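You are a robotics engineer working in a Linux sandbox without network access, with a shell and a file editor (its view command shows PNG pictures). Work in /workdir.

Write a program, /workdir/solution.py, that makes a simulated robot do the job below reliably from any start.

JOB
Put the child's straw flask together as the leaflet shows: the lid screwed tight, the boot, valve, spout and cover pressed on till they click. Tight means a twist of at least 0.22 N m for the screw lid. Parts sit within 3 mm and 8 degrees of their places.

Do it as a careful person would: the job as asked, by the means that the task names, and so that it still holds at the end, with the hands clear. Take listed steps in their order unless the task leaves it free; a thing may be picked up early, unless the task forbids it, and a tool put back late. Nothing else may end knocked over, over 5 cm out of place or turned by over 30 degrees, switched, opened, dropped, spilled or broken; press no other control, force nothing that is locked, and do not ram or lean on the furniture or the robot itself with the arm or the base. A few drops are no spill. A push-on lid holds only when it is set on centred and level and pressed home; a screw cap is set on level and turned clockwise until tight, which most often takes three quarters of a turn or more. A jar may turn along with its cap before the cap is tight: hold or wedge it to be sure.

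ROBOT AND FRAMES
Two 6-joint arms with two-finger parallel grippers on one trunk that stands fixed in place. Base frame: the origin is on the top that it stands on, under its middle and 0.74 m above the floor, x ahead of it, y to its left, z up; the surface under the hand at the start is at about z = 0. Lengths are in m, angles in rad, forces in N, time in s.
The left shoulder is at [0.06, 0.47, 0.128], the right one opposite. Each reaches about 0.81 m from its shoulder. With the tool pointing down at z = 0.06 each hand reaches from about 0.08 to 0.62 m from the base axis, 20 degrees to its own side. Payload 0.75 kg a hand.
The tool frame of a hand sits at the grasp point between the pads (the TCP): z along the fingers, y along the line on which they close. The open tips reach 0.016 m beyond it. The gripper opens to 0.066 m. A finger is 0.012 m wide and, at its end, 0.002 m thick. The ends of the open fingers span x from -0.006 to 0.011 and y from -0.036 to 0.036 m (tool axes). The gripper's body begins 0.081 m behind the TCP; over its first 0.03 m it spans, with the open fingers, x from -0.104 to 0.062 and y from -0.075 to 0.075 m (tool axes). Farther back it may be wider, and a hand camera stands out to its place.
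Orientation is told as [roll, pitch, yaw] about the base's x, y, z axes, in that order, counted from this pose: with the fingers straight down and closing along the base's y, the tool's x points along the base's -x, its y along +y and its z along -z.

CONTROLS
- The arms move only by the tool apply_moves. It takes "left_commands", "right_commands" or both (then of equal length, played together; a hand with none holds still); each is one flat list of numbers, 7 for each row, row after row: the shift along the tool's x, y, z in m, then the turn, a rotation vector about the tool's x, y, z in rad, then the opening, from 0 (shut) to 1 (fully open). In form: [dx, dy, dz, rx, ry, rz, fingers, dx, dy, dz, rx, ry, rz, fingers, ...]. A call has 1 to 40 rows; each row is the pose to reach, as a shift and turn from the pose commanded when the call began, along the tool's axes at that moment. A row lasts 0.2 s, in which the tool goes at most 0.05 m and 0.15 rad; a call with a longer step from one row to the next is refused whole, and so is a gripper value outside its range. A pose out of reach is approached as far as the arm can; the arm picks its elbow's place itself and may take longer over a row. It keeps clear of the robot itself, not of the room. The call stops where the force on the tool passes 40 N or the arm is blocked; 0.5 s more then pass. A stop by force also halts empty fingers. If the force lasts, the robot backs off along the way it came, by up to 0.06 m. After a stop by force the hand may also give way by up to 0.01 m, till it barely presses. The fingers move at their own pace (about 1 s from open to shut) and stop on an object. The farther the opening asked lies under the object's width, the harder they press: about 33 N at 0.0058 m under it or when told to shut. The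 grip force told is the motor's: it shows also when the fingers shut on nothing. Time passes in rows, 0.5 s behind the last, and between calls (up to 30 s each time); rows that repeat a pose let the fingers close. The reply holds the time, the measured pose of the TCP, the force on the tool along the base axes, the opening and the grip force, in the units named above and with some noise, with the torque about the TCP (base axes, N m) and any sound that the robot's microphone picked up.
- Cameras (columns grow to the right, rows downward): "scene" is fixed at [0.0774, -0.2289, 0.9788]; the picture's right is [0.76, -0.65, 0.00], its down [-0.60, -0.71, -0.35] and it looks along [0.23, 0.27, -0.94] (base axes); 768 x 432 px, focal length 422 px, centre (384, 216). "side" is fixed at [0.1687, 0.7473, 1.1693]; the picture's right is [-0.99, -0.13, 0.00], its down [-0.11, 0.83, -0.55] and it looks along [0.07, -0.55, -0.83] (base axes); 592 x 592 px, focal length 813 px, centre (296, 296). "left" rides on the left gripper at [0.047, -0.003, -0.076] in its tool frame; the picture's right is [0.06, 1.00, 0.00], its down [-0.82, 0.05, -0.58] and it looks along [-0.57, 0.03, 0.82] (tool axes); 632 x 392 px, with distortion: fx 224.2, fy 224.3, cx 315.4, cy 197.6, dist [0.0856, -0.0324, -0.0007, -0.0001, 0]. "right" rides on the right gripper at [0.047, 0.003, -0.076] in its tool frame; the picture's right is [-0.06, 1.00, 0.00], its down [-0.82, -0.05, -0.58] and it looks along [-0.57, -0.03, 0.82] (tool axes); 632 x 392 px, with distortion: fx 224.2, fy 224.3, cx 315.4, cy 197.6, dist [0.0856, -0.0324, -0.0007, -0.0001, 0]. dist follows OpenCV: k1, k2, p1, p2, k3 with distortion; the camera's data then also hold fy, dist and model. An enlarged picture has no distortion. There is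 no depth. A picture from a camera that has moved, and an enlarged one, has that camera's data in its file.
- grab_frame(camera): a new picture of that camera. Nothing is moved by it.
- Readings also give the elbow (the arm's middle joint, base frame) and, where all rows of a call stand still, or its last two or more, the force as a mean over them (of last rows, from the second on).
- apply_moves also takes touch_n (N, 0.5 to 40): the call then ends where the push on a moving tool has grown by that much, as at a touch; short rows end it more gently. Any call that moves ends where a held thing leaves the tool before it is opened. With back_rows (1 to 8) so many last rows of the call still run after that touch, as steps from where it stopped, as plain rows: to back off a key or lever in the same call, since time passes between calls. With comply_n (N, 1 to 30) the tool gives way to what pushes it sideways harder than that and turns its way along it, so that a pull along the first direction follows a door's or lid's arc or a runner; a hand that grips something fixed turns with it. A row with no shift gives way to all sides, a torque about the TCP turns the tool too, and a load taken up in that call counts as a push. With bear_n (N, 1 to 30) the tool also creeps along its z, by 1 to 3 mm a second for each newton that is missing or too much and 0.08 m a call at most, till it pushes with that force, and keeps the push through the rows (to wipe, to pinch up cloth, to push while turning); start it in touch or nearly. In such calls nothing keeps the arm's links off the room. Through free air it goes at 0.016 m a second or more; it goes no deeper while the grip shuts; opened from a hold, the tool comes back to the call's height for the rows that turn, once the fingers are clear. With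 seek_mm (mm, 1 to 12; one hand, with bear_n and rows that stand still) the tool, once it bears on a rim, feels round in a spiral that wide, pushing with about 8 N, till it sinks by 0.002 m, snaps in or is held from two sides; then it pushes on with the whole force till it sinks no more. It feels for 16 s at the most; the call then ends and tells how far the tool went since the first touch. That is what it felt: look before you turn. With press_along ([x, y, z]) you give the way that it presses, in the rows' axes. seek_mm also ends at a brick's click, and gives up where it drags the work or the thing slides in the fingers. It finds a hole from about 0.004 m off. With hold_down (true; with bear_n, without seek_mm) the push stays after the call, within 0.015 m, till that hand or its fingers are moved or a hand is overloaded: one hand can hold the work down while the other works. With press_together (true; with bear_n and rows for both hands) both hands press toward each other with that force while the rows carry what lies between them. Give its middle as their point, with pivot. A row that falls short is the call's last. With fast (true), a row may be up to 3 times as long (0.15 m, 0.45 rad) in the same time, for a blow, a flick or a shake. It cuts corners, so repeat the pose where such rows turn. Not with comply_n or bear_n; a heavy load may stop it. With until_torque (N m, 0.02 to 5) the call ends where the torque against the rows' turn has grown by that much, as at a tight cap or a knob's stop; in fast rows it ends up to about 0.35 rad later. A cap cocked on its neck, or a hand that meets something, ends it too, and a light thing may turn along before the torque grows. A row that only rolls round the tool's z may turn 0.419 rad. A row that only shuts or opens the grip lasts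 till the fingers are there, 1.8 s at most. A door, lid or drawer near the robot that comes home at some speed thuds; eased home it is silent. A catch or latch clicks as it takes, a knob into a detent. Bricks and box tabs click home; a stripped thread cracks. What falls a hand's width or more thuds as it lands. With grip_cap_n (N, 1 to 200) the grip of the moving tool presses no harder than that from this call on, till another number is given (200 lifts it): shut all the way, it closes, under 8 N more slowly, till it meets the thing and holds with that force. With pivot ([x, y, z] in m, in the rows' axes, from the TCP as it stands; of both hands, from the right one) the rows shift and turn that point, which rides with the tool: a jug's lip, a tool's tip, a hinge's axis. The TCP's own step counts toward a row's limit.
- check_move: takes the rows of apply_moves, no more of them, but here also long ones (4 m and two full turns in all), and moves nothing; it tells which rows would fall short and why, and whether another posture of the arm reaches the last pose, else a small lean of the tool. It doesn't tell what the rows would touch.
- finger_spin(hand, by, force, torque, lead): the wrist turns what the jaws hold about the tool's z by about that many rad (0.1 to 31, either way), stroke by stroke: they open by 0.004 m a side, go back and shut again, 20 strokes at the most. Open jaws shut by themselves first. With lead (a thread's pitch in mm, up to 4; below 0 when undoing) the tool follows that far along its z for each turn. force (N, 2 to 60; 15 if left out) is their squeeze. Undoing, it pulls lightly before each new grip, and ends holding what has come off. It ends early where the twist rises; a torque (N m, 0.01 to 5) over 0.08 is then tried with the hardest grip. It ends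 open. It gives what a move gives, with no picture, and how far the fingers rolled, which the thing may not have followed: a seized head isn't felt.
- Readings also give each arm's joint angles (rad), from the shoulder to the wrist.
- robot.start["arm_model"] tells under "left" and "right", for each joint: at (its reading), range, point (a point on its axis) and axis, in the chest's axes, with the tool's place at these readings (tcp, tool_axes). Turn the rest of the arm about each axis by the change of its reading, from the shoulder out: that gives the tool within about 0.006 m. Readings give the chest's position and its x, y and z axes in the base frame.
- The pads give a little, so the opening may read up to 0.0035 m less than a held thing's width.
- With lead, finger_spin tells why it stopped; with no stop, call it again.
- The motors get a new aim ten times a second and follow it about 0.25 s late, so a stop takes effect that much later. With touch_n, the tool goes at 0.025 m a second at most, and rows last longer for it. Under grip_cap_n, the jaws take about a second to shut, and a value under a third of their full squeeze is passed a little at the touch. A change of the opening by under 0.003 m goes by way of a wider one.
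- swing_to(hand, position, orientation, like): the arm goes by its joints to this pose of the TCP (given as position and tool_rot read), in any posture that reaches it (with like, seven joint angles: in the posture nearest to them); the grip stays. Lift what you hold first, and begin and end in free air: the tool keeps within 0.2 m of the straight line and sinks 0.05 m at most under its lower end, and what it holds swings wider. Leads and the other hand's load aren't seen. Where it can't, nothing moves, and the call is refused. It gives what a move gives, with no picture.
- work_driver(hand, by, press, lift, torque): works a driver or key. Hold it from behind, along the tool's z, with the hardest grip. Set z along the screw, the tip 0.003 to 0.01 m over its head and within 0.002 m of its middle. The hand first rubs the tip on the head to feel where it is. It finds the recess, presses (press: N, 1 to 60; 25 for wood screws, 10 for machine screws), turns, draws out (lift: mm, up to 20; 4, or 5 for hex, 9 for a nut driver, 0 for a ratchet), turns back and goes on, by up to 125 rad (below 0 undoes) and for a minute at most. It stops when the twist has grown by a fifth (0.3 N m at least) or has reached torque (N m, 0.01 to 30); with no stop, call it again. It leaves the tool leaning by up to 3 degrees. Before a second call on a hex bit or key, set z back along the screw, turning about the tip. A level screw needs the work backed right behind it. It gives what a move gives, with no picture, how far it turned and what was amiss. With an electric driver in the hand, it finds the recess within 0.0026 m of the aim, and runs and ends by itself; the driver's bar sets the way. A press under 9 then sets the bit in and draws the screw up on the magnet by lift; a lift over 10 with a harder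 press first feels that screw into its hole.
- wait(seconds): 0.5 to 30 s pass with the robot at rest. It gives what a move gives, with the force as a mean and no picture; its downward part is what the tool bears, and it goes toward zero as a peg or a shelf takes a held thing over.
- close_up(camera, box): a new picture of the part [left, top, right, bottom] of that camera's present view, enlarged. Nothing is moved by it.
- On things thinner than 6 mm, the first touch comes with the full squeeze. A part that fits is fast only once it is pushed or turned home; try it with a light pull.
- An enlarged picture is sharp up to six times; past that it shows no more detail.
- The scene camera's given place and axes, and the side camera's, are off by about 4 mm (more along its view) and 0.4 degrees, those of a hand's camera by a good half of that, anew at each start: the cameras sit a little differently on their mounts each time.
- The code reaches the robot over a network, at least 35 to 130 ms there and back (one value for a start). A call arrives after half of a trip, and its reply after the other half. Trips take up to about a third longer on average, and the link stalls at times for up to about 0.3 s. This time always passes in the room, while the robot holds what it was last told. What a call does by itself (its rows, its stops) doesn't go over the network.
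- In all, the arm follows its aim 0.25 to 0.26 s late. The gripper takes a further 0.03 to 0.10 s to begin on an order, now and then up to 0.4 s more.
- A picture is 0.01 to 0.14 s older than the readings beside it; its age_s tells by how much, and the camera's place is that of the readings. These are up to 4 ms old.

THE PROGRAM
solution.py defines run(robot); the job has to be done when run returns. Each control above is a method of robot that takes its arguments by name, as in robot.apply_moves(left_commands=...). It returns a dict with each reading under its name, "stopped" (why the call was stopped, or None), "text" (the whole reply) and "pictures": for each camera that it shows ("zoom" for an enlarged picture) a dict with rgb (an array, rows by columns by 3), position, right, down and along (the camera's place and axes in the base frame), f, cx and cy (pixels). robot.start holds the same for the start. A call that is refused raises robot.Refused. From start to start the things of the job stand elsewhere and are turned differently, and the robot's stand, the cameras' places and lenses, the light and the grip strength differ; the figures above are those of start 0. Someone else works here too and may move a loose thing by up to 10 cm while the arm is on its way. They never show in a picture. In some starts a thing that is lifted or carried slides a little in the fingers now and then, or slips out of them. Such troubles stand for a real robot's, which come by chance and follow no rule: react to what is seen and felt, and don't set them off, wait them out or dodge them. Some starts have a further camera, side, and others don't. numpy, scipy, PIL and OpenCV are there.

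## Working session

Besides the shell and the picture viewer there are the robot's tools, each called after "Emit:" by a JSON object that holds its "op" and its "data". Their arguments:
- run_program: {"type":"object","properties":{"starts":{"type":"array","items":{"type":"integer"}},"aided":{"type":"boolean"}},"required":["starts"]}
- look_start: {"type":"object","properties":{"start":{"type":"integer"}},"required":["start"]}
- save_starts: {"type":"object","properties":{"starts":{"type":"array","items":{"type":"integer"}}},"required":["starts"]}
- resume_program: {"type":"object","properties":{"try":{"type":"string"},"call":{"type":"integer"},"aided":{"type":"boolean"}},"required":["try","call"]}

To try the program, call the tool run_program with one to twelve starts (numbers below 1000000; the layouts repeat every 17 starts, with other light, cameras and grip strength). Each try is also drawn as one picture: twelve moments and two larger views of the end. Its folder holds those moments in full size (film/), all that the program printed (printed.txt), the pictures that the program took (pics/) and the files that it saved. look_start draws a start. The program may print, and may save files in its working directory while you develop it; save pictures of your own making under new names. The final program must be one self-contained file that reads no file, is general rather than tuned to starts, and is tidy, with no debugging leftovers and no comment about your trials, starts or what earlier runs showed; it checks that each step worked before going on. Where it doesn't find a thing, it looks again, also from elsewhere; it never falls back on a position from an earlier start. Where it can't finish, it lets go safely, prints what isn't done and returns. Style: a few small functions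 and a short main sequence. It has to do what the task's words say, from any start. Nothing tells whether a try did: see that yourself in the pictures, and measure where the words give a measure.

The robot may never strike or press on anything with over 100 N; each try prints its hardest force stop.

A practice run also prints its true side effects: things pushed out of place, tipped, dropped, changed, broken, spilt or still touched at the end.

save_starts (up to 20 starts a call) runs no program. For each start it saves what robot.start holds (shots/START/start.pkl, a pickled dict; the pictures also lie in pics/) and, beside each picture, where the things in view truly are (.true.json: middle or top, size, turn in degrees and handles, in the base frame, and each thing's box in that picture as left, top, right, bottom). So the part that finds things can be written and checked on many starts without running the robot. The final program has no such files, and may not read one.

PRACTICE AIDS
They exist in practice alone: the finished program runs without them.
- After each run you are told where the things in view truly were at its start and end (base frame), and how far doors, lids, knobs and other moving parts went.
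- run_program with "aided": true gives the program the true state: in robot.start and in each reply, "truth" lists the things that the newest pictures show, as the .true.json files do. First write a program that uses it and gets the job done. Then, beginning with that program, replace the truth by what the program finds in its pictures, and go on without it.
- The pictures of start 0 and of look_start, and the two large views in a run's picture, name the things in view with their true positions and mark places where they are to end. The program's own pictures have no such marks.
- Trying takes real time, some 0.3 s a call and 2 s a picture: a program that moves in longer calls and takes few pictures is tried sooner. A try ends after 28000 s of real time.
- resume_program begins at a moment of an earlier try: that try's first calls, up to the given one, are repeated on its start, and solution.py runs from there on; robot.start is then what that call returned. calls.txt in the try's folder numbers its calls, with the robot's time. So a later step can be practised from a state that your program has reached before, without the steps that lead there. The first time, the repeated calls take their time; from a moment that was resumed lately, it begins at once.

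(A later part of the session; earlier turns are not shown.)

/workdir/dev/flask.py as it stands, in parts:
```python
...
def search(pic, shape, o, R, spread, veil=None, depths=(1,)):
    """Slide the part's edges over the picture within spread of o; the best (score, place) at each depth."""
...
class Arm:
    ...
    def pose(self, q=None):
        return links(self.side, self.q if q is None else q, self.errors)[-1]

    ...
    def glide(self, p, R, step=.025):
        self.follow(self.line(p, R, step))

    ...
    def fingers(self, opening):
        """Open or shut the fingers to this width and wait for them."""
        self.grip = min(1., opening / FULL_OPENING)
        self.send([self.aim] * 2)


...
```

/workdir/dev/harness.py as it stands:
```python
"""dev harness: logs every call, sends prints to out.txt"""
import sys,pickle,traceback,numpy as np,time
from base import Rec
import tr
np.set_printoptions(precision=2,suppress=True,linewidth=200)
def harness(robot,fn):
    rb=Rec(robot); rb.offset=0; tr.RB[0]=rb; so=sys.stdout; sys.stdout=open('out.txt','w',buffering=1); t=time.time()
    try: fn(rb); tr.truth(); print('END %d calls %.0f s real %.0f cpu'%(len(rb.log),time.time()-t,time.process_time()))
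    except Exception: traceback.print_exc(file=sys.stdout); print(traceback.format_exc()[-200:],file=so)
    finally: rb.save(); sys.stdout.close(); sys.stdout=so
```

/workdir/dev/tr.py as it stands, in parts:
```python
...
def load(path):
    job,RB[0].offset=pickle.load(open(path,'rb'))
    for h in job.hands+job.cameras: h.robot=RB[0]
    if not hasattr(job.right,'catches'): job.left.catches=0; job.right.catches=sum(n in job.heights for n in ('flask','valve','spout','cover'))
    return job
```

```bash
cd /workdir; python3 - <<'X'
import pickle,glob,collections
C=collections.defaultdict(list)
for d in sorted(glob.glob('/workdir/runs/0[234]*')):
    try: L=pickle.load(open(d+'/log.pkl','rb'))
    except Exception: continue
    for i,e in enumerate(L):
        r=e[-1]
        if isinstance(r,dict) and r.get('heard'): C[repr(r['heard'])].append(d[-12:]+'@%d'%i)
for k,v in C.items(): print(k,len(v),v[:12] if len(v)<40 else '')
L=pickle.load(open('/workdir/runs/037_start153/log.pkl','rb'))
print(L[357][-1]['text'][-300:])
for i in range(325,362):
    r=L[i][-1]; print(i,[ (x['centre'],x['tilt']) for x in r.get('truth',[]) if x['name']=='air valve'],r.get('heard'))
X
sed -n 332,362p runs/037_start153/calls.txt | cut -c1-150; grep -a -A22 "STEP mount spout" runs/037_start153/out.txt | cut -c1-170
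```

```text
'snap' 227 
'pop' 15 ['028_start101@266', '028_start108@182', '028_start110@333', '/029_start11@174', 's/029_start4@188', '031_start125@220', '031_start126@191', '031_start127@406', '031_start129@196', '032_start121@175', '032_start133@182', '037_start144@188']
'thud' 10 ['031_start120@376', '031_start122@201', '031_start123@363', '031_start124@128', '031_start124@290', '031_start125@283', '031_start126@340', '031_start127@373', '031_start128@196', '032_start132@306']
'snap, pop' 2 ['031_start130@393', '032_start135@324']
er_force: 33.1
right_joint angles: [1.171, -0.169, 0.0, 2.028, -0.014, 0.979, 0.012]
right_elbow: [0.0628, -0.4631, 0.4341]
right joints allow a turn about the tool's z of: [2.967, -2.967]
chest position: [-0.0, -0.0, 0.128]
chest axes: [[1.0, 0.0, 0.0], [0.0, 1.0, 0.0], [0.0, 0.0, 1.0]]
heard: snap
325 [([0.211, -0.134, 0.15], 0)] None
326 [([0.213, -0.135, 0.153], 0)] None
327 [([0.214, -0.134, 0.153], 0)] None
328 [([0.213, -0.134, 0.153], 0)] None
329 [([0.212, -0.134, 0.144], 1)] snap
330 [([0.212, -0.134, 0.144], 1)] None
331 [([0.212, -0.134, 0.144], 1)] None
332 [([0.212, -0.134, 0.144], 1)] None
333 [([0.212, -0.134, 0.144], 1)] None
334 [([0.212, -0.134, 0.144], 1)] None
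335 [([0.212, -0.134, 0.144], 1)] None
336 [([0.212, -0.134, 0.144], 1)] None
337 [([0.212, -0.134, 0.144], 1)] None
338 [([0.212, -0.134, 0.144], 1)] None
339 [([0.212, -0.134, 0.144], 1)] None
340 [([0.212, -0.134, 0.144], 1)] None
341 [([0.212, -0.134, 0.144], 1)] None
342 [([0.212, -0.134, 0.144], 1)] None
343 [([0.212, -0.134, 0.144], 1)] None
344 [([0.212, -0.134, 0.144], 1)] None
345 [([0.212, -0.134, 0.144], 1)] None
346 [([0.212, -0.134, 0.144], 1)] None
347 [([0.212, -0.134, 0.144], 1)] None
348 [([0.212, -0.134, 0.144], 1)] None
349 [([0.212, -0.134, 0.144], 1)] None
350 [([0.212, -0.134, 0.144], 1)] None
351 [([0.212, -0.134, 0.144], 1)] None
352 [([0.212, -0.134, 0.144], 1)] None
353 [([0.212, -0.132, 0.143], 5)] None
354 [([0.212, -0.133, 0.143], 6)] None
355 [([0.212, -0.133, 0.143], 6)] None
356 [([0.213, -0.132, 0.143], 4)] pop
357 [([0.212, -0.134, 0.143], 5)] snap
358 [([0.212, -0.134, 0.143], 5)] None
359 [([0.212, -0.134, 0.143], 5)] None
360 [([0.212, -0.134, 0.143], 5)] None
361 [([0.212, -0.134, 0.143], 5)] None
332 603.0 s grab_frame
333 607.2 s apply_moves
334 607.3 s close_up
335 609.0 s apply_moves
336 609.0 s close_up
337 610.3 s apply_moves
338 611.6 s apply_moves
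339 612.5 s apply_moves
340 613.3 s apply_moves
341 614.6 s apply_moves
342 620.7 s apply_moves
343 620.7 s close_up
344 620.9 s close_up
345 626.0 s apply_moves
346 626.1 s close_up
347 630.0 s apply_moves
348 630.1 s close_up
349 630.2 s close_up
350 632.9 s apply_moves
351 633.7 s apply_moves
352 634.5 s apply_moves
353 635.6 s apply_moves
354 636.4 s apply_moves
355 637.2 s apply_moves
356 638.4 s apply_moves
357 640.9 s apply_moves
358 641.9 s apply_moves
359 643.1 s apply_moves
360 643.2 s grab_frame
361 649.0 s apply_moves
362 649.1 s close_up
== STEP mount spout c332 t=603
 look#87 c334 r spout 0.99 [0.5,1.6,0.6,1.5,0.8] s19 chi 0.4
 look#88 c336 r spout 0.99 [-0.1,-0.6,0.2,0.9,0.6] s5 chi 1.8
  settle x5 last [-0.8,0.0,1.6]
 SHUT c341 right spout [235.0,94.0,0.0] pitch 0.30 q6 0.1 F[0.6, 3.0, 0.8] T[-0.12, 0.01, 0.04] open 19.8 grip 33 snap 
 hold#89 c343 r spout 0.99 [1.1,-1.1,0.1,-1.2,2.8] s12
 look#90 c344 r stack 0.77 [0.9,-0.2,-0.4,4.9,-3.6] s14 chi 1.0
 look#91 c346 r stack 0.78 [-1.0,0.3,0.1,1.9,0.3] s5 chi 2.4
 hold#92 c348 r spout 0.98 [0.5,0.1,-0.3,-0.1,-0.8] s12
 look#93 c349 r stack 0.74 [-0.5,1.0,0.3,9.8,1.8] s4 chi 4.3
  settle x4 last [-0.7,0.4,1.5]
 lower c355 0.146 [-0.5,-0.7,-2.5] F[0.3, -0.6, 12.7] T[0.08, -0.06, -0.01] open 19.8 grip 33  
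 lower c356 0.138 [0.4,0.1,-0.9] F[-1.1, -1.5, 13.8] T[-0.22, 0.08, 0.0] open 19.6 grip 32 pop 
 lower c357 8 [0.5,0.6,0.9] F[-1.9, -1.3, 1.2] T[0.03, 0.03, 0.0] open 19.3 grip 33 popsnap 
   truth flask(200,-146,4) spout(200,-146,138)
== STEP mount cover c360 t=643
 look#94 c362 r cover 0.98 [0.3,-0.5,-1.5,-0.7,-0.5] s19 chi 3.0
 look#95 c364 r cover 0.98 [0.1,-0.1,-0.7,-0.4,-1.0] s4 chi 2.2
  settle x4 last [-0.3,0.2,0.8]
 SHUT c368 right cover [316.0,23.0,-1.0] pitch 0.15 q6 0.1 F[0.2, 0.3, 7.5] T[-0.19, 0.17, 0.03] open 54.1 grip 33 popsnap 
 hold#96 c370 r cover 1.00 [1.3,-0.1,0.1,0.1,-0.3] s12
 look#97 c371 r stack 0.73 [-0.1,0.5,1.4,0.1,1.9] s14 chi 1.1
 look#98 c373 r stack 0.84 [0.7,0.0,-0.2,0.1,-0.9] s5 chi 0.9
```

```bash
cd /workdir; cat > solution.py <<'X'
import sys,os; sys.path.insert(0,'/workdir/dev')
from harness import harness
import flask as F, tr, numpy as np
def go(rb):
    job=tr.load('/workdir/runs/037_start153/ck/mount_cover.pkl')
    h=job.right
    h.fingers(0)
    p,R=h.pose()
    for dz in (.004,.008,.014,.02):
        h.glide(p+F.UP*dz,R,.003)
        r=rb.grab_frame(camera='right')
        print(dz,h.opening,h.force,h.heard,{x['name'].split()[-1]:(x['foot_top_z'][0],x['tilt']) for x in r.get('truth',[])})
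def run(robot): harness(robot,go)
X
```

```text
(no output)
```

Emit:
{"op": "resume_program", "data": {"try": "runs/037_start153", "call": 359, "aided": true}}

```text
start 153: the program ran to its end; ended at 649 s after 10 calls; force stops 0; side effects: kid spout is still touched; picture: runs/045_start153/film.png
truly, at the start (base frame, m): rubber flask boot middle [0.196, -0.146, 0.011], turned -98.0 degrees; carrying ring middle [0.173, 0.333, 0.005], turned -13.0 degrees; mouth seal middle [0.42, 0.178, 0.006], turned -131.0 degrees; drinking straw middle [0.464, -0.258, 0.07], turned 113.0 degrees; small steel flask middle [0.209, 0.032, 0.058], turned -92.0 degrees; screw lid middle [0.291, 0.205, 0.019], turned 23.0 degrees; air valve middle [0.495, 0.148, 0.006], turned -126.0 degrees; drinking spout middle [0.236, 0.092, 0.017], turned -83.0 degrees; spout cover middle [0.316, 0.021, 0.023], turned -157.0 degrees; straw holder middle [0.464, -0.258, 0.018], turned -61.0 degrees; straw flask leaflet middle [0.626, 0.158, 0.133], turned -91.0 degrees; round vase middle [0.66, -0.33, 0.095], turned -70.0 degrees
truly, at the end (base frame, m): rubber flask boot middle [0.2, -0.145, 0.011], turned -96.0 degrees; carrying ring middle [0.196, -0.161, 0.099], turned -107.0 degrees; drinking straw middle [0.2, -0.146, 0.086], turned 149.0 degrees; small steel flask middle [0.2, -0.145, 0.062], turned -2.0 degrees; screw lid middle [0.2, -0.145, 0.125], turned 45.0 degrees; air valve middle [0.212, -0.134, 0.143], turned 158.0 degrees; drinking spout middle [0.199, -0.145, 0.176], turned -98.0 degrees; spout cover middle [0.316, 0.021, 0.023], turned -157.0 degrees; straw holder middle [0.463, -0.258, 0.018], turned -61.0 degrees
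```

```bash
cd /workdir; cut -c1-300 runs/045_start153/out.txt; cat src/e_hand.py
```

```text
0.004 0.0193 [-0.5 -1.4 -2.8] popsnap {'boot': (0.0, 0), 'ring': (0.094, 0), 'flask': (0.004, 0), 'lid': (0.106, 0), 'valve': (0.137, 5), 'spout': (0.141, 0), 'cover': (0.0, 0), 'holder': (0.0, 0)}
0.008 0.0193 [ 0.4  1.5 -1.8] popsnap {'boot': (0.0, 0), 'ring': (0.094, 0), 'flask': (0.004, 0), 'lid': (0.106, 0), 'valve': (0.137, 5), 'spout': (0.145, 0), 'cover': (0.0, 0), 'holder': (0.0, 0)}
0.014 0.0193 [ 0.6  0.8 -1.2] popsnap {'boot': (0.0, 0), 'ring': (0.094, 0), 'straw': (0.021, 0), 'flask': (0.004, 0), 'lid': (0.106, 0), 'valve': (0.137, 4), 'spout': (0.153, 0), 'cover': (0.0, 0), 'holder': (0.0, 0)}
0.02 0.0193 [-0.1  0.5 -2.8] popsnap {'boot': (0.0, 0), 'ring': (0.094, 0), 'straw': (0.021, 0), 'flask': (0.004, 0), 'lid': (0.106, 0), 'valve': (0.137, 4), 'spout': (0.159, 0), 'cover': (0.0, 0), 'holder': (0.0, 0)}
   truth boot(200,-145,0) ring(201,-145,94) straw(200,-146,21) flask(200,-145,4) lid(200,-145,106) valve(212,-134,137 TILT4) spout(199,-145,159) cover(316,21,0)
END 11 calls 19 s real 0 cpu

# ---------------------------------------------------------------- an arm with its camera

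FIT_NOISE = np.array([.0002, .0002, .0003, .003, .003])    # of a part's place and lean as seen


def zoom_on(robot, camera, pic, points, margin):
    """An enlarged picture of these points, which pic tells where to find; None if they are out of view."""
    size, uv = np.array(pic['rgb'].shape[1::-1]), project(pic, points)
    low, high = np.clip(uv.min(0) - margin, 0, size), np.clip(uv.max(0) + margin, 0, size)
    if (high - low).min() < 8:
        return None
    half = np.maximum((high - low) / 2, size / 12)
    middle = np.clip((low + high) / 2, half, size - half)
    return robot.close_up(camera=camera, box=[int(x) for x in np.r_[middle - half, middle + half]])['pictures']['zoom']


class Camera:
    """A fixed camera."""

    def __init__(self, robot, name):
        self.robot, self.name, self.lens = robot, name, robot.start['pictures'][name]

    def picture(self, points=None, margin=0):
        pic = None if points is None else zoom_on(self.robot, self.name, self.lens, points, margin)
        return pic or self.robot.grab_frame(camera=self.name)['pictures'][self.name]

    @staticmethod
    def veil(pic, others):
        return Veil(pic, others)


class Hand(Arm):
    """An arm that learns its link errors, with a Kalman filter, from the parts that it looks at."""

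    def __init__(self, robot, side):
        super().__init__(robot, side)
        pic, (p, R) = robot.start['pictures'][side], self.read
        self.lens, self.eye, self.eye_axes = pic, (pic['position'] - p) @ R, R.T @ self.axes(pic)
        self.doubt = np.diag(np.r_[LINK_DOUBT, np.zeros(5)] ** 2)
        self.part = self.held = self.view = None
        self.blind = Veil(self.placed(pic, (0 * UP, LEVEL)), (), 0 * UP, LEVEL, FULL_OPENING)

    @staticmethod
    def axes(pic):
        return np.column_stack([pic['right'], pic['down'], pic['along']])

    def placed(self, pic, pose=None):
        """The picture with the camera's true place in it."""
        p, R = pose or self.pose()
        right, down, along = (R @ self.eye_axes).T
        keep = {k: pic[k] for k in ('rgb', 'f', 'fy', 'cx', 'cy', 'dist') if k in pic}
        return dict(keep, position=p + R @ (self.eye + self.mount), right=right, down=down, along=along)

    def faces(self, part, p, R):
        """Whether the camera sees a part's top, and most of the rest, past the open fingers with the tool at (p, R)."""
        around = circle(.005 + part.shape.radius / 2, 12) @ part.R.T
        P = (np.vstack([around + part.at(share * part.shape.height) for share in (1, .7, .4)]) - p) @ R
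        clear = in_view(self.blind.pic, project(self.blind.pic, P), 25) & ~self.blind(P)
        return clear[:12].all() and clear.mean() > .85

    def veil(self, pic, others):
        return Veil(pic, others, *self.pose(), self.opening)

    def picture(self, points=None, margin=0):
        """A new picture, enlarged on the points if there are any."""
        pic = None if points is None else zoom_on(self.robot, self.side, self.placed(self.lens), points, margin)
        pic = pic or self.robot.grab_frame(camera=self.side)['pictures'][self.side]
        R = self.axes(pic) @ self.eye_axes.T
        q = joints_for(self.side, pic['position'] - R @ self.eye, turn(angle(R)))
        self.q = self.q if q is None else q
        return self.placed(pic)

    def seat_camera(self):
        """Find how the camera sits on the hand from where it sees the open fingers."""
        shift, found = fingers_seen(self.picture(), *self.pose(), self.opening)
        if found > .7:
            self.mount = self.mount - shift @ self.pose()[1]
        return found > .7

    def watch(self, part):
        """Begin to follow a part."""
        self.part = part
        height = .006 if part.aloft else .001 if part.name in ('stack', 'straw') else .0005
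        lean = .08 if part.aloft or not part.upright() else .03 if part.name == 'straw' else .003
        self.doubt[-5:], self.doubt[:, -5:] = 0, 0
        self.doubt += np.diag(np.r_[LINK_DOUBT * .05, part.doubt, part.doubt, height, lean, lean] ** 2)

    def sensitivity(self):
        """How the watched part's seen pose changes with the link errors and its own pose."""
        columns, o, across_axis = [], self.part.o, self.part.R[:, :2]
        for p, R in links(self.side, self.q, self.errors):
            columns += [np.r_[-axis, 0, 0] for axis in R.T]
            columns += [np.r_[-np.cross(axis, o - p), -axis @ across_axis] for axis in R.T]
        return np.column_stack(columns + list(np.eye(5)))

    def look(self, others=()):
        """Look at the watched part, which others may hide, and learn from it. True if it was seen."""
        part, H = self.part, self.sensitivity()
        expected = H @ self.doubt @ H.T
        top = np.column_stack([LEVEL, np.cross(part.R[:, :2].T, part.R[:, 2] * part.shape.height * .7).T])
        at_top, lean = top @ expected @ top.T, .004 + np.sqrt(expected[3:, 3:].trace())
        sight = part.at(part.shape.height) - self.placed(self.lens)['position']
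        spread = .003 + 2.5 * np.sqrt(np.linalg.eigvalsh(at_top).max())
        depth_spread = 3 / np.sqrt(unit(sight) @ np.linalg.solve(at_top, unit(sight)))
        pic = self.picture(part.points(), 3 + spread / np.linalg.norm(sight) * self.lens['f'])
        veil = self.veil(pic, [*others, self.carried()] if self.held else others)
        found, o, R, information = locate(pic, part.shape, part.o, part.R, spread, depth_spread, lean, veil)
        trace('look', self, part, pic, veil, found, o, R, spread, depth_spread, lean)
        if found < part.facts.outline or not self.learn(H, found, o, R, information):
            return False
        self.view = self.placed(pic)
        if part.loop is not None:
            aim_loop(self.view, part)
        return True

    def learn(self, H, found, o, R, information):
        """Take in a fit of the watched part unless it is too unlikely. A poor fit counts less; a good one may undo what was learnt."""
        part = self.part
        change = np.r_[o - part.o, np.cross(part.R[:, 2], R[:, 2]) @ part.R[:, :2]]
        noise = np.linalg.inv(information + np.eye(5)) + np.diag(FIT_NOISE * (1 + 5 * ramp(found, .8, .6))) ** 2
        for unlearn in (0, .3) if found > .8 else (0,):
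            doubt = self.doubt + np.diag(np.r_[LINK_DOUBT, .015, .015, 0, 0, 0] * unlearn) ** 2
            inverse = np.linalg.inv(H @ doubt @ H.T + noise)
            trace('chi', change @ inverse @ change)
            if change @ inverse @ change < 25:
                gain = doubt @ H.T @ inverse
                step, self.doubt = gain @ change, doubt - gain @ H @ doubt
                self.errors = self.errors + step[:-5]
                part.o, part.R = part.o + step[-5:-2], turn(part.R[:, :2] @ step[-2:]) @ part.R
                part.doubt = max(.004, np.sqrt(self.doubt[-5:-3, -5:-3].trace()))
                return True
        return False

    def carried(self):
        """The held part where it is now; self.held has it in the tool's frame."""
        return self.held.moved(*self.pose())

    def take_hold(self, part):
        p, R = self.pose()
        self.held = part.moved(-p @ R, R.T)

    def measure(self, part, spread, lean, others=()):
        """The part where a new picture shows it, near the pose that it has; None if it is not seen there."""
        pic = self.picture(part.points(), 3 + spread * 6 * self.lens['f'])
        veil = self.veil(pic, others)
        found, o, R, _ = locate(pic, part.shape, part.o, part.R, spread, spread, lean, veil)
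        trace('hold', self, part, pic, veil, found, o, R, spread, spread, lean)
        seen = part.placed(o, R)
        return seen if found > part.facts.outline and not bare_mouth(pic, seen) else None

    def holds(self):
        """Whether the shut fingers still have the held part between them."""
        return self.opening > .3 * self.held.facts.width

    def measure_hold(self):
        """Measure how the held part sits in the fingers, where it may have slid or swung. True if it was seen there."""
        for swing in (0, .2, -.2, .4, -.4) if self.holds() else ():
            guess = self.held.moved(PAD - ry(swing) @ PAD, ry(swing))
            seen = self.measure(guess.moved(*self.pose()), .012 + .012 * bool(swing), .05)
            if seen:
                self.take_hold(seen)
                return True
        return False

    def tool_for(self, o, axis, R):
        """The tool pose, turned as little as can be from R, that puts the held part's foot at o along axis."""
        R = between(R @ self.held.R[:, 2], axis) @ R
        return o - R @ self.held.o, R
```

```bash
cd /workdir; sed -n 1,75p src/b_shapes.py; for r in 031 032 037; do for d in runs/${r}_*; do echo -n "${d: -3} "; grep -a -A30 "STEP mount spout" $d/out.txt | sed '/STEP mount cover/,$d' | grep -a " lower " | sed -E 's/ lower c[0-9]+ //; s/ T\[.*grip [0-9]+//' | tr '\n' '|'; echo; done; done
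```

```text
# ---------------------------------------------------------------- the parts

class Shape:
    """A turned body: stretches from (radius, height) to (radius, height), each with its colour."""

    def __init__(self, stretches, tints):
        self.stretches, self.tints = np.array(stretches), np.array([*tints, ''])
        self.starts, self.steps = self.stretches[:, 0], self.stretches[:, 1] - self.stretches[:, 0]
        self.corners = np.unique(self.stretches.reshape(-1, 2).round(5), axis=0)
        self.radius, self.height = self.corners.max(0)
        outer = self.corners[ConvexHull(self.corners).vertices]
        self.hull = np.vstack([circle(r, 16) + z * UP for r, z in outer if r > 0])

    def topped(self, other, height):
        """This shape with another on it at this height, without what no view from above shows."""
        whole = Shape([*self.stretches, *(other.stretches + [0, height])], [*self.tints[:-1], *other.tints[:-1]])
        r, z = np.vstack([whole.starts + whole.steps * t for t in (.05, .5, .95)]).T
        eyes = np.array([(x, 0, .3) for x in (-.15, -.03, .03, .3, 1)])
        met = np.hstack([whole.hit(0 * UP, LEVEL, eye, unit(np.column_stack([r, 0 * r, z]) - eye))[1] for eye in eyes])
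        keep = np.union1d(met[met >= 0], 0)
        return Shape(whole.stretches[keep], whole.tints[keep])

    def hit(self, o, R, eye, rays):
        """How far each ray from the eye goes to the part at (o, R), and the stretch it meets (-1: none)."""
        p, d = (eye - o) @ R, rays @ R
        (r0, z0), (dr, dz) = self.starts.T, self.steps.T
        dz = np.where(abs(dz) < 1e-5, 1e-5, dz)
        s0, s1 = (p[2] - z0) / dz, d[:, 2:] / dz
        a0, a1 = r0 + dr * s0, dr * s1
        a = (d[:, :2] ** 2).sum(1)[:, None] - a1 * a1 + 1e-18
        b = (d[:, :2] @ p[:2])[:, None] - a0 * a1
        disc = b * b - a * (p[:2] @ p[:2] - a0 * a0)
        t = (np.sqrt(abs(disc)) * np.array([1, -1])[:, None, None] - b) / a
        t = np.where((disc > 0) & (t > 0) & (abs(s0 + s1 * t - .5) <= .5), t, 9.).min(0)
        return t.min(1), np.where(t.min(1) < 9, t.argmin(1), -1)

    def contours(self, o, R, eye, spacing):
        """Points and tangents on the part's circles and on the outlines of its walls."""
        e = (eye - o) @ R
        facing, rows = np.arctan2(e[1], e[0]), []
        for r, z in self.corners:
            n = int(np.clip(2 * np.pi * r / spacing, 16, 120)) * (r > 0)
            rows += [(facing + 2 * np.pi * k / n, r, z, 0, 1, 0) for k in range(n)]
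        for (r, z), (dr, dz) in zip(self.starts, self.steps):
            c = (r + dr / dz * (e[2] - z)) / np.hypot(*e[:2]) if dz > 1e-4 else 2
            n = int(np.hypot(dr, dz) / spacing) * (abs(c) < 1)
            rows += [(facing + side * np.arccos(c), r + dr * (k + .5) / n, z + dz * (k + .5) / n, dr, 0, dz)
                     for k in range(n) for side in (1, -1)]
        a, r, z, out, around, up = np.array(rows).T
        c, s = np.cos(a), np.sin(a)
        tangents = np.column_stack([out * c - around * s, out * s + around * c, up])
        return np.column_stack([r * c, r * s, z]) @ R.T + o, unit(tangents) @ R.T

    def edges(self, o, R, pic, veil=None, spacing=8):
        """The edges that pic would show: points, pixels, pixel normals and the colours on either side."""
        eye = pic['position']
        pixel = np.linalg.norm(o + R[:, 2] * self.height / 2 - eye) / pic['f']
        P, T = self.contours(o, R, eye, spacing * pixel)
        side = unit(np.cross(T, P - eye))
        (ta, a), (tb, b) = (self.hit(o, R, eye, unit(P + side * g - eye)) for g in (4e-5, -4e-5))
        plus, minus, n = self.tints[a], self.tints[b], unit(self.steps)
        seen = (abs(ta - tb) > .003) | ((n[a] * n[b]).sum(1) < .85) | (plus != minus)
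        seen &= (np.maximum(ta, tb) > np.linalg.norm(P - eye, axis=1) - 6e-4) & (np.maximum(a, b) >= 0)
        seen &= in_view(pic, project(pic, P), 3)
        if veil:
            seen[seen] = ~veil(P[seen])
        P, T, side, plus, minus = (x[seen] for x in (P, T, side, plus, minus))
        wide_plus, wide_minus = (self.tints[self.hit(o, R, eye, unit(P + side * g * spacing * pixel - eye))[1]] for g in (.6, -.6))
        uv = project(pic, P)
        N = unit(project(pic, P + T * 1e-4) - uv)[:, ::-1] * [1, -1]
        N *= np.sign(((project(pic, P + side * 1e-4) - uv) * N).sum(1))[:, None]
        return dict(P=P, uv=uv, N=N, plus=plus, minus=minus, border=(plus != minus) & (wide_plus == plus) & (wide_minus == minus))


120 0.146 [0.1,-0.6,-1.2] F[0.8, 1.1, 2.7]  |0.138 [-0.3,0.4,-0.2] F[-0.6, 0.4, 3.8] snap |
121 
122 
123 0.146 [-0.2,-0.4,0.4] F[-0.2, 0.5, 1.7]  |0.138 [-0.0,-0.1,0.2] F[-0.1, 0.5, 2.9] snap |
124 0.146 [0.7,-0.7,-0.9] F[0.2, -0.6, 3.1]  |0.138 [1.0,-0.8,-1.2] F[-0.4, 1.3, 4.3]  |8 [1.4,-0.1,-0.2] F[1.2, 2.0, 0.6] snap |
125 0.146 [0.5,-1.4,1.3] F[0.9, 0.5, 2.0]  |0.138 [0.1,-0.1,-0.2] F[0.3, 0.8, 3.1] snap |
126 0.146 [-0.0,-0.6,-0.8] F[0.5, 1.3, 2.0]  |0.138 [-0.6,-0.4,-0.2] F[1.1, 0.2, 5.4] snap |
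127 0.146 [0.1,-0.4,-1.2] F[-0.9, 0.9, 2.0]  |0.138 [-0.5,-0.5,-0.8] F[0.5, 0.7, 4.6]  |8 [-0.0,-0.7,0.3] F[-0.3, -1.6, -0.4] snap |
128 
129 
130 0.146 [0.2,0.7,1.7] F[0.5, 0.1, 2.9]  |0.138 [0.3,-0.0,0.3] F[1.6, 0.0, 4.0] snap |
131 0.146 [1.1,0.5,-0.2] F[2.6, 4.1, 9.7]  |0.138 [-0.7,-0.6,-1.3] F[3.4, 3.8, 11.2]  |8 [-0.5,-0.3,-1.0] F[3.1, 3.6, 4.4]  |14 [0.8,1.4,0.7] F[0.4, 0.5, 0.2]  |20 [2.9,4.3,1.5] F[-0.7, -0.5, -0.5]  |
121 0.146 [0.0,-0.4,-0.6] F[-0.2, 0.7, 1.7]  |0.138 [-0.7,-1.2,-0.8] F[-1.0, -0.5, 5.2] snap |
132 
133 0.146 [0.2,0.4,0.3] F[0.3, 0.9, 2.7]  |0.138 [-0.5,-0.5,-0.7] F[-0.5, 0.7, 4.7] snap |
134 0.146 [-0.5,0.2,-1.0] F[-0.2, -0.2, 11.4]  |0.138 [1.1,1.7,-1.4] F[-0.2, 1.9, 19.7]  |8 [0.9,2.1,-0.9] F[-0.4, -0.7, 1.8]  |14 [0.6,2.6,-0.1] F[-0.6, 0.4, 1.7]  |20 [1.1,3.8,-0.2] F[-1.5, -2.9, -0.6]  |
135 0.146 [0.1,0.7,1.0] F[-0.2, 1.1, 1.3]  |0.138 [0.6,-1.0,-1.4] F[0.0, 0.9, 3.4]  |8 [1.9,-1.3,-0.9] F[-0.2, -1.9, -1.5] snap, pop |
136 0.146 [-0.2,-1.9,-0.9] F[0.9, 2.9, 14.0]  |0.138 [0.5,-2.5,-1.0] F[0.0, 3.3, 9.7]  |8 [0.3,-3.0,-1.0] F[1.4, 0.6, 3.2]  |14 [0.5,0.1,1.9] F[-2.1, -1.7, -3.5] snap |
137 0.146 [-0.4,-0.7,-0.9] F[0.6, 0.2, 1.5]  |0.138 [0.4,-0.1,-0.5] F[1.2, 1.1, 3.6]  |8 [0.2,-0.0,0.4] F[0.3, -1.0, 0.2] snap |
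139 0.146 [0.2,-0.5,1.0] F[0.0, 0.9, 2.6]  |0.138 [0.1,0.5,-0.0] F[0.0, 2.9, 3.4] snap |
140 0.146 [-0.0,0.5,-0.6] F[1.1, 3.7, 1.6]  |0.138 [-0.3,0.6,-1.0] F[0.6, -0.9, 3.7]  |8 [2.6,0.2,-0.4] F[-1.0, 0.1, -0.8] snap |
141 0.146 [-0.3,-0.2,0.5] F[0.9, -0.5, 2.0]  |0.138 [0.1,-0.6,-0.7] F[1.4, 0.2, 3.6]  |8 [0.3,-0.2,0.4] F[0.7, -0.1, 1.9] snap |
142 0.146 [0.8,0.7,-0.2] F[0.2, 1.5, 2.3]  |0.138 [0.4,0.5,-0.2] F[-0.1, 1.2, 3.7] snap |
143 
144 0.146 [0.4,-0.1,-1.1] F[-0.9, -1.1, 1.0]  |0.138 [0.0,0.0,-0.7] F[-1.7, -3.1, 3.0] snap |
145 0.146 [-1.4,-0.4,2.0] F[-0.5, -0.6, 1.7]  |0.138 [-0.3,-0.4,-0.8] F[0.0, 0.3, 2.6]  |8 [-0.4,0.8,0.7] F[-1.6, -3.2, -3.1] snap |
146 0.146 [-0.3,-0.0,-0.3] F[-0.5, 1.6, 2.6]  |0.138 [0.3,-0.8,-1.0] F[0.6, 0.1, 3.7]  |8 [0.2,0.3,-0.1] F[-1.9, -2.2, -1.6] snap |
147 0.146 [-0.1,-0.3,0.6] F[1.0, 0.5, 1.5]  |0.138 [0.0,-0.4,-0.1] F[1.3, -0.9, 3.5] snap |
148 0.146 [-0.7,-1.3,-0.4] F[0.1, 0.3, 3.2]  |0.138 [-0.1,0.0,0.4] F[0.8, 1.6, 3.4] snap |
149 0.146 [0.9,-0.1,0.5] F[0.3, 0.8, 2.1]  |0.138 [-0.3,0.2,0.8] F[-0.7, 1.2, 4.2] snap |
150 0.146 [-1.1,0.6,0.1] F[-0.3, 0.7, 1.6]  |0.138 [-0.9,0.4,-0.1] F[0.7, 0.7, 4.2] snap |
151 0.146 [0.9,-1.2,0.4] F[0.0, -1.9, 0.0]  |0.138 [-0.0,-0.6,-0.2] F[-0.1, 0.9, 3.5] snap |
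152 0.146 [0.9,1.0,-2.0] F[-0.1, 0.1, 2.4]  |0.138 [0.3,-0.1,0.0] F[-0.9, -0.2, 8.2] snap |
153 0.146 [-0.5,-0.7,-2.5] F[0.3, -0.6, 12.7]  |0.138 [0.4,0.1,-0.9] F[-1.1, -1.5, 13.8] pop |8 [0.5,0.6,0.9] F[-1.9, -1.3, 1.2] popsnap |
154 0.146 [-0.5,1.0,-0.1] F[0.6, 1.3, 2.5]  |0.138 [0.3,-1.0,-0.9] F[0.5, 0.0, 3.1]  |8 [1.0,-0.4,0.2] F[-1.5, -2.5, -4.9] snap |
155 0.146 [-1.0,-1.3,-0.7] F[-0.2, 0.6, 1.9]  |0.138 [-0.5,-0.2,0.1] F[0.3, 0.2, 8.2] snap |
```

```bash
cd /workdir; sed -n 76,180p src/b_shapes.py; python3 - <<'X'
import re,glob,collections,pickle,numpy as np
D=collections.defaultdict(list)
for d in sorted(glob.glob('/workdir/runs/03[1-7]*')):
    step=None
    L=None
    for l in open(d+'/out.txt',errors='ignore'):
        m=re.match(r'== STEP (.*) c',l)
        if m: step=m[1]
        m=re.match(r' lower c(\d+) (0\.\d+) \[(.*?)\] F\[(.*?)\].*grip \d+ ?(.*)',l)
        if m and step:
            D[step,float(m[2])].append((float(m[4].split(',')[2]),float(m[3].split(',')[2]),d[-12:-9]+'/'+d[-3:],'*' if 'snap' in m[5] else ''))
for k in sorted(D):
    v=sorted(D[k]); print(k,len(v),'median',v[len(v)//2][0],'top',' '.join('%.0f(%.1f)%s%s'%(a,b,c,e) for a,b,c,e in v[-7:]))
X
```

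```text
def turned(*outline):
    """A shape from its outline as (radius, height) in mm, each run of corners led by its colour."""
    corners, tints = [], []
    for item in outline:
        if isinstance(item, str):
            tint = item
        else:
            corners.append(np.array(item) / 1000)
            tints.append(tint)
    return Shape(list(zip(corners, corners[1:])), tints[1:])


SHAPES = dict(
    boot=turned('dark', (0, 0), (30, 0), (31, 1), (31, 21.6), (30.6, 22), (29.4, 22), (27.9, 18.3), (27.9, 4), (0, 4)),
    flask=turned('teal', (0, 0), (26.5, 0), (27.5, .6), (27.5, 87.7), (26.5, 90), 'steel', (20.1, 90), (20.1, 104.1),
                 (21.2, 104.9), (21.2, 114), (20.1, 114.8), (20.1, 116), (18.5, 116), 'black', (18.5, 5), (0, 5)),
    ring=turned('orange', (22.2, 0), (26.9, 0), (27.5, .6), (27.5, 9.3), (26.8, 10), (22.8, 10), (21.8, 9), (21.8, 1.1), (22.2, 0)),
    seal=turned('white', (7.3, 0), (15, 0), (16.9, 2), (16.9, 8.6), (21, 8.6), (21, 12), (8.8, 12), (7.3, 10), (7.3, 0)),
    lid=turned('yellow', (0, 0), (27, 0), (28, .9), (28, 24.3), (27.4, 25), (24.65, 25), (24.65, 30.5), (23.7, 32),
               (7.2, 32), (7.2, 37.4), (6.6, 38), (5.35, 38), (3.9, 35.3), (3.9, 20), (0, 20)),
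    straw=turned('green', (0, 0), (2.5, 0), (3.5, 2), (3.5, 121.9), (6.75, 121.9), (6.75, 129), (6.05, 130), (2.3, 130),
                 (2.3, 100), (0, 100)),
    spout=turned('blue', (0, 0), (10.5, 0), (10.5, 16), (5.5, 21), (5, 31), (4, 33), (2, 33), (2, 20), (0, 20)),
    valve=turned('red', (0, 0), (6, 0), (6, 11), (5, 12), (0, 12)),
    cover=turned('orange', (0, 0), (27, 0), (28, .8), (28, 42), (26.8, 46), (0, 46)))
PEG = turned('yellow', (0, 0), (3, 0), (3, 5.5), (2, 6.5), (0, 6.5))
HOLDER = turned('wood', (0, 0), (42, 0), (42, 36), (0, 36))
LOOP = np.array([(x, y, 5) for x in (32, 38, 44, 50) for y in (-11, 11)] + [(56.5, y, 5) for y in (-5, 0, 5)]) / 1000
PEG_OFFSET, STRAW_FOOT = .017, .005

# For each part: the width and height at which it is gripped; over the table, the height of its foot when it
# can first touch the rest of the flask, when it is let go, and when it is home; whether it clicks home; and
# how much of its outline a picture must show.
Facts = namedtuple('Facts', 'width grip entry release seat clicks outline')
FACTS = dict(boot=Facts(.062, .011, 0, 0, 0, False, .55),
             flask=Facts(.055, .065, .022, .004, .004, True, .55),
             ring=Facts(.055, .008, .120, .095, .094, False, .55),
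             seal=Facts(.042, .0105, .120, .116, .1115, False, .55),
             lid=Facts(.056, .014, .124, .112, .112, False, .6),
             straw=Facts(.0135, .119, .144, .032, .021, False, .7),
             valve=Facts(.012, .0105, .145, .138, .138, True, .78),
             spout=Facts(.021, .011, .153, .138, .138, True, .75),
             cover=Facts(.056, .027, .150, .131, .131, True, .75))
TIGHT_LID = .106


class Part:
    """A thing with the place o of its foot and its axes R. A ring's loop, at its height, lies along R's x.

    A part is aloft from when it is let go on the stack until it is known to be home.
    """

    def __init__(self, name, o=0 * UP, R=LEVEL, shape=None):
        self.name, self.shape, self.facts = name, shape or SHAPES[name], FACTS.get(name)
        self.o, self.R, self.doubt, self.aloft = np.array(o, float), R, .006, False
        self.loop, self.peg = (0. if name == 'ring' else None), None

    def at(self, height):
        return self.o + self.R[:, 2] * height

    def placed(self, o, R):
        twin = copy(self)
        twin.o, twin.R = np.array(o, float), R
        return twin

    def moved(self, p, R):
        twin = self.placed(p + R @ self.o, R @ self.R)
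        twin.peg = None if self.peg is None else R @ self.peg
        return twin

    def aligned(self, o, axis):
        return self.placed(o, between(self.R[:, 2], axis) @ self.R)

    def points(self):
        own = self.shape.hull if self.loop is None else np.vstack([self.shape.hull, LOOP + self.loop * UP])
        return own @ self.R.T + self.o

    def loop_posts(self):
        return [] if self.loop is None else [(x, y, .007, z + .005) for x, y, z in self.points()[-len(LOOP):]]

    def posts(self):
        """Upright cylinders (x, y, radius, top) that cover it."""
        top, length = self.points()[:, 2].max(), self.shape.height
        heights = np.linspace(0, length, int(apart(self.o, self.at(length)) / .012) + 1)
        return [(*self.at(height)[:2], self.shape.radius, top) for height in heights] + self.loop_posts()

    def can_lie(self):
        return self.shape.height > self.shape.radius

    def upright(self):
        return self.R[2, 2] > .85


def stacked(heights, base):
    """The flask as far as it is put together: these parts at these heights, standing where base does."""
    stack = base.placed(base.o, base.R)
    stack.name, stack.shape, stack.facts, stack.loop = 'stack', SHAPES['boot'], FACTS['boot'], heights.get('ring')
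    for name, height in heights.items():
        if name != 'valve':
            stack.shape = stack.shape.topped(SHAPES[name], height)
        if name == 'flask' or height == TIGHT_LID:
            stack.facts = FACTS[name]._replace(grip=max(.085, height + FACTS[name].grip))
    return stack
('mount cover', 0.131) 31 median 3.3 top 4(-0.0)037/151 4(0.2)031/122 5(-0.1)037/152 5(0.3)032/134 5(0.1)037/145 5(-0.0)032/139 6(0.5)037/154*
('mount cover', 0.143) 31 median 2.2 top 3(-0.7)037/144 3(3.0)032/140 3(0.2)037/151 3(-0.7)037/148 3(-0.2)031/124 3(0.4)032/121 3(1.8)032/139
('mount flask', 0.004) 35 median 6.2 top 8(-1.7)032/121* 9(-1.6)037/144* 9(-1.2)032/141* 11(-1.7)032/134* 13(-1.1)032/142* 15(-1.5)032/140* 19(4.2)032/143*
('mount flask', 0.015) 35 median 0.9 top 2(-1.1)031/123 2(-1.0)037/148 2(1.6)031/131 2(-0.2)037/149 2(2.4)037/152 2(-0.1)031/126 14(-2.9)032/143
('mount lid', 0.112) 33 median 2.6 top 5(1.5)031/124 5(0.6)031/129 5(-0.2)031/122 5(1.0)031/123 5(0.5)032/136 7(0.7)032/134 7(0.6)032/139
('mount lid', 0.117) 33 median 2.1 top 3(-0.4)032/143 3(-0.2)032/132 3(2.1)037/145 3(1.1)031/125 3(0.8)037/149 4(-0.3)031/122 5(2.4)031/129
('mount ring', 0.095) 35 median 2.5 top 4(1.1)031/124 5(1.4)031/131 5(0.8)037/152 5(1.1)031/128 6(0.8)032/140 7(0.6)032/134 8(1.1)032/133
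('mount ring', 0.113) 35 median 2.2 top 3(-1.0)031/131 3(0.3)031/124 3(0.7)032/140 3(1.2)037/144 3(-0.5)037/146 3(-0.4)032/143 3(-1.1)031/125
('mount seal', 0.116) 33 median 3.4 top 8(-0.2)031/130 10(-2.8)037/145 10(-0.1)032/140 10(-0.5)037/153 11(0.1)032/136 11(-2.4)037/155 13(-2.1)032/121
('mount spout', 0.138) 32 median 4.0 top 6(-0.0)031/122* 8(0.0)037/152* 8(0.1)037/155* 10(-1.0)032/136 11(-1.3)031/131 14(-0.9)037/153 20(-1.4)032/134
('mount spout', 0.146) 32 median 2.1 top 3(-1.3)031/129 3(-0.9)031/124 3(-0.4)037/148 10(-0.2)031/131 11(-1.0)032/134 13(-2.5)037/153 14(-0.9)032/136
('mount straw', 0.031) 26 median 6.7 top 10(-1.9)032/135 11(-0.7)031/129 16(-1.5)035/143 16(-1.4)032/134 18(-3.4)031/131 29(-5.3)032/134 37(-9.7)032/132
('mount straw', 0.032) 12 median 2.9 top 3(-0.6)037/148 3(-0.2)037/146 3(-0.1)037/149 5(1.0)037/145 6(2.3)037/153 9(-0.7)037/152 15(-2.0)037/151
('mount straw', 0.13) 15 median 2.6 top 3(0.2)037/151 3(-0.2)035/143 3(0.7)036/133 3(1.8)037/147 4(2.6)037/153 4(1.1)037/145 4(0.8)037/144
('mount straw', 0.137) 39 median 3.0 top 4(-0.3)031/126 4(-0.2)031/129 4(1.1)031/131 4(-0.5)031/127 5(-1.7)031/123 6(-3.3)032/143 8(-3.4)032/132
('mount valve', 0.138) 32 median 7.3 top 9(-1.8)031/126 9(0.1)032/121* 9(0.9)031/123* 10(-0.3)037/155* 10(-0.7)032/140* 10(0.1)032/133* 22(-2.6)032/141
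```

```bash
cd /workdir; python3 - <<'X'
import re,glob,collections,pickle,numpy as np
for d in sorted(glob.glob('/workdir/runs/03[1-7]*')):
    txt=open(d+'/out.txt',errors='ignore').read()
    if 'STEP mount spout' not in txt or 'STEP get_ready' not in txt: continue
    m=re.search(r' lower c(\d+) 0\.146 \[(.*?)\] F\[(.*?)\]',txt[txt.index('STEP mount spout'):])
    if not m: continue
    L=pickle.load(open(d+'/log.pkl','rb')); c=int(m[1]); out=[]
    k=c
    while L[k-1][0]=='apply_moves' and k>c-4: k-=1
    for i in range(max(k,c-3),c+1):
        t={x['name'].split()[-1]:x for x in L[i][-1].get('truth',[])}
        if not {'lid','spout','valve'}<=set(t): continue
        lid=np.array(t['lid']['centre']); v=(np.array(t['valve']['centre'])-lid)[:2]; v/=np.linalg.norm(v)
        s=(np.array(t['spout']['centre'])-lid)[:2]*1e3
        out.append('z%d to-valve %.1f across %.1f tilt %d vt%d'%(t['spout']['foot_top_z'][0]*1e3,s@v,s@[-v[1],v[0]],t['spout']['tilt'],t['valve']['tilt']))
    print(d[-12:-9],d[-3:],'Fz',m[3].split(',')[2],' | '.join(out[-3:]))
X
```

```text
031 120 Fz  2.7 z158 to-valve 1.4 across -0.4 tilt 1 vt1 | z155 to-valve 0.0 across 0.0 tilt 0 vt1 | z146 to-valve 0.0 across 0.0 tilt 1 vt1
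031 122 Fz  1.8 z154 to-valve 1.0 across -1.0 tilt 0 vt0 | z152 to-valve 0.0 across 0.0 tilt 0 vt0 | z144 to-valve 0.0 across 1.0 tilt 0 vt0
031 123 Fz  1.7 z156 to-valve 0.9 across -1.8 tilt 0 vt0 | z155 to-valve 0.0 across 0.0 tilt 0 vt0 | z145 to-valve 1.4 across -0.4 tilt 0 vt0
031 124 Fz  3.1 z154 to-valve 2.0 across 0.2 tilt 0 vt2 | z156 to-valve 0.0 across 0.0 tilt 0 vt2 | z146 to-valve 0.0 across 0.0 tilt 0 vt2
031 125 Fz  2.0 z156 to-valve 0.8 across -1.2 tilt 0 vt0 | z155 to-valve 0.0 across 0.0 tilt 0 vt0 | z144 to-valve -0.3 across -2.0 tilt 0 vt0
031 126 Fz  2.0 z157 to-valve -1.1 across 0.9 tilt 0 vt2 | z146 to-valve -2.0 across -0.1 tilt 1 vt2
031 127 Fz  2.0 z155 to-valve 1.4 across 1.5 tilt 0 vt1 | z156 to-valve 0.7 across 0.7 tilt 0 vt1 | z147 to-valve 0.7 across 0.7 tilt 0 vt1
031 129 Fz  3.0 z158 to-valve -1.3 across 0.6 tilt 1 vt1 | z147 to-valve -0.4 across 0.9 tilt 1 vt1
031 130 Fz  2.9 z155 to-valve 0.0 across 0.0 tilt 0 vt0 | z144 to-valve 0.0 across 0.0 tilt 0 vt0
031 131 Fz  9.7 z156 to-valve 0.7 across -0.7 tilt 0 vt0 | z155 to-valve 0.0 across 0.0 tilt 0 vt0 | z143 to-valve -2.8 across -0.2 tilt 14 vt0
032 121 Fz  1.7 z157 to-valve 0.2 across 1.0 tilt 0 vt0 | z154 to-valve 1.2 across 0.8 tilt 0 vt0 | z145 to-valve 1.2 across 0.8 tilt 1 vt0
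032 133 Fz  2.7 z157 to-valve 0.0 across 0.0 tilt 0 vt0 | z145 to-valve 0.4 across -0.9 tilt 0 vt0
032 134 Fz  11.4 z156 to-valve 1.9 across 0.7 tilt 0 vt0 | z146 to-valve 0.0 across 0.0 tilt 6 vt1 | z144 to-valve -1.9 across -0.7 tilt 11 vt2
032 135 Fz  1.3 z155 to-valve -0.4 across 0.9 tilt 0 vt1 | z147 to-valve 0.0 across 0.0 tilt 0 vt1 | z144 to-valve -0.4 across 0.9 tilt 0 vt1
032 136 Fz  14.0 z156 to-valve 0.9 across -0.5 tilt 0 vt0 | z149 to-valve 0.9 across -0.4 tilt 1 vt2 | z144 to-valve -1.8 across 0.9 tilt 10 vt2
032 137 Fz  1.5 z156 to-valve -0.5 across -0.9 tilt 0 vt3 | z154 to-valve -0.5 across -0.9 tilt 0 vt3 | z146 to-valve 0.0 across 0.0 tilt 1 vt3
032 139 Fz  2.6 z154 to-valve 0.6 across -0.8 tilt 0 vt0 | z154 to-valve 0.8 across 0.6 tilt 1 vt0 | z144 to-valve 1.4 across -0.3 tilt 1 vt0
032 140 Fz  1.6 z156 to-valve 0.3 across -1.0 tilt 0 vt0 | z154 to-valve 0.0 across 0.0 tilt 1 vt0 | z146 to-valve 0.0 across 0.0 tilt 0 vt0
032 141 Fz  2.0 z158 to-valve 0.0 across 0.0 tilt 0 vt3 | z145 to-valve 0.6 across 0.8 tilt 0 vt3
032 142 Fz  2.3 z157 to-valve 0.8 across 0.6 tilt 0 vt1 | z146 to-valve 1.6 across 1.2 tilt 0 vt1
037 144 Fz  1.0 z156 to-valve 0.0 across 0.0 tilt 0 vt0 | z156 to-valve 0.2 across -1.0 tilt 0 vt0 | z146 to-valve 0.2 across -1.0 tilt 1 vt0
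037 145 Fz  1.7 z157 to-valve 1.0 across -0.1 tilt 1 vt1 | z149 to-valve 1.0 across 0.0 tilt 1 vt1 | z144 to-valve 0.9 across -2.1 tilt 0 vt1
037 146 Fz  2.6 z156 to-valve -1.3 across 0.5 tilt 0 vt1 | z145 to-valve -0.9 across -0.4 tilt 0 vt1
037 147 Fz  1.5 z157 to-valve 0.0 across 0.0 tilt 0 vt0 | z144 to-valve 0.0 across 0.0 tilt 0 vt0
037 148 Fz  3.2 z155 to-valve 1.0 across 0.3 tilt 0 vt0 | z156 to-valve 1.2 across -0.7 tilt 0 vt0 | z146 to-valve 0.0 across 0.0 tilt 0 vt0
037 149 Fz  2.1 z155 to-valve -0.4 across 1.4 tilt 0 vt0 | z157 to-valve 0.0 across 0.0 tilt 0 vt0 | z145 to-valve 0.9 across -0.5 tilt 0 vt0
037 150 Fz  1.6 z157 to-valve -0.5 across 0.9 tilt 0 vt0 | z155 to-valve -0.5 across 0.9 tilt 1 vt0 | z145 to-valve 0.0 across 0.0 tilt 1 vt0
037 151 Fz  0.0 z154 to-valve -1.0 across 0.3 tilt 0 vt1 | z157 to-valve -0.3 across -1.0 tilt 0 vt1 | z144 to-valve 1.0 across -0.3 tilt 0 vt1
037 152 Fz  2.4 z156 to-valve -0.1 across 1.0 tilt 0 vt3 | z147 to-valve 0.9 across 1.1 tilt 0 vt3
037 153 Fz  12.7 z148 to-valve 0.7 across -0.7 tilt 1 vt5 | z148 to-valve 0.7 across -0.7 tilt 1 vt6 | z146 to-valve -0.7 across -0.7 tilt 5 vt6
037 154 Fz  2.5 z158 to-valve -1.0 across 0.1 tilt 0 vt0 | z155 to-valve 0.1 across 1.0 tilt 0 vt0 | z145 to-valve 1.1 across 0.9 tilt 1 vt0
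037 155 Fz  1.9 z155 to-valve 0.9 across -0.5 tilt 0 vt0 | z155 to-valve -0.5 across -0.9 tilt 0 vt0 | z146 to-valve -0.3 across 1.4 tilt 0 vt0
```

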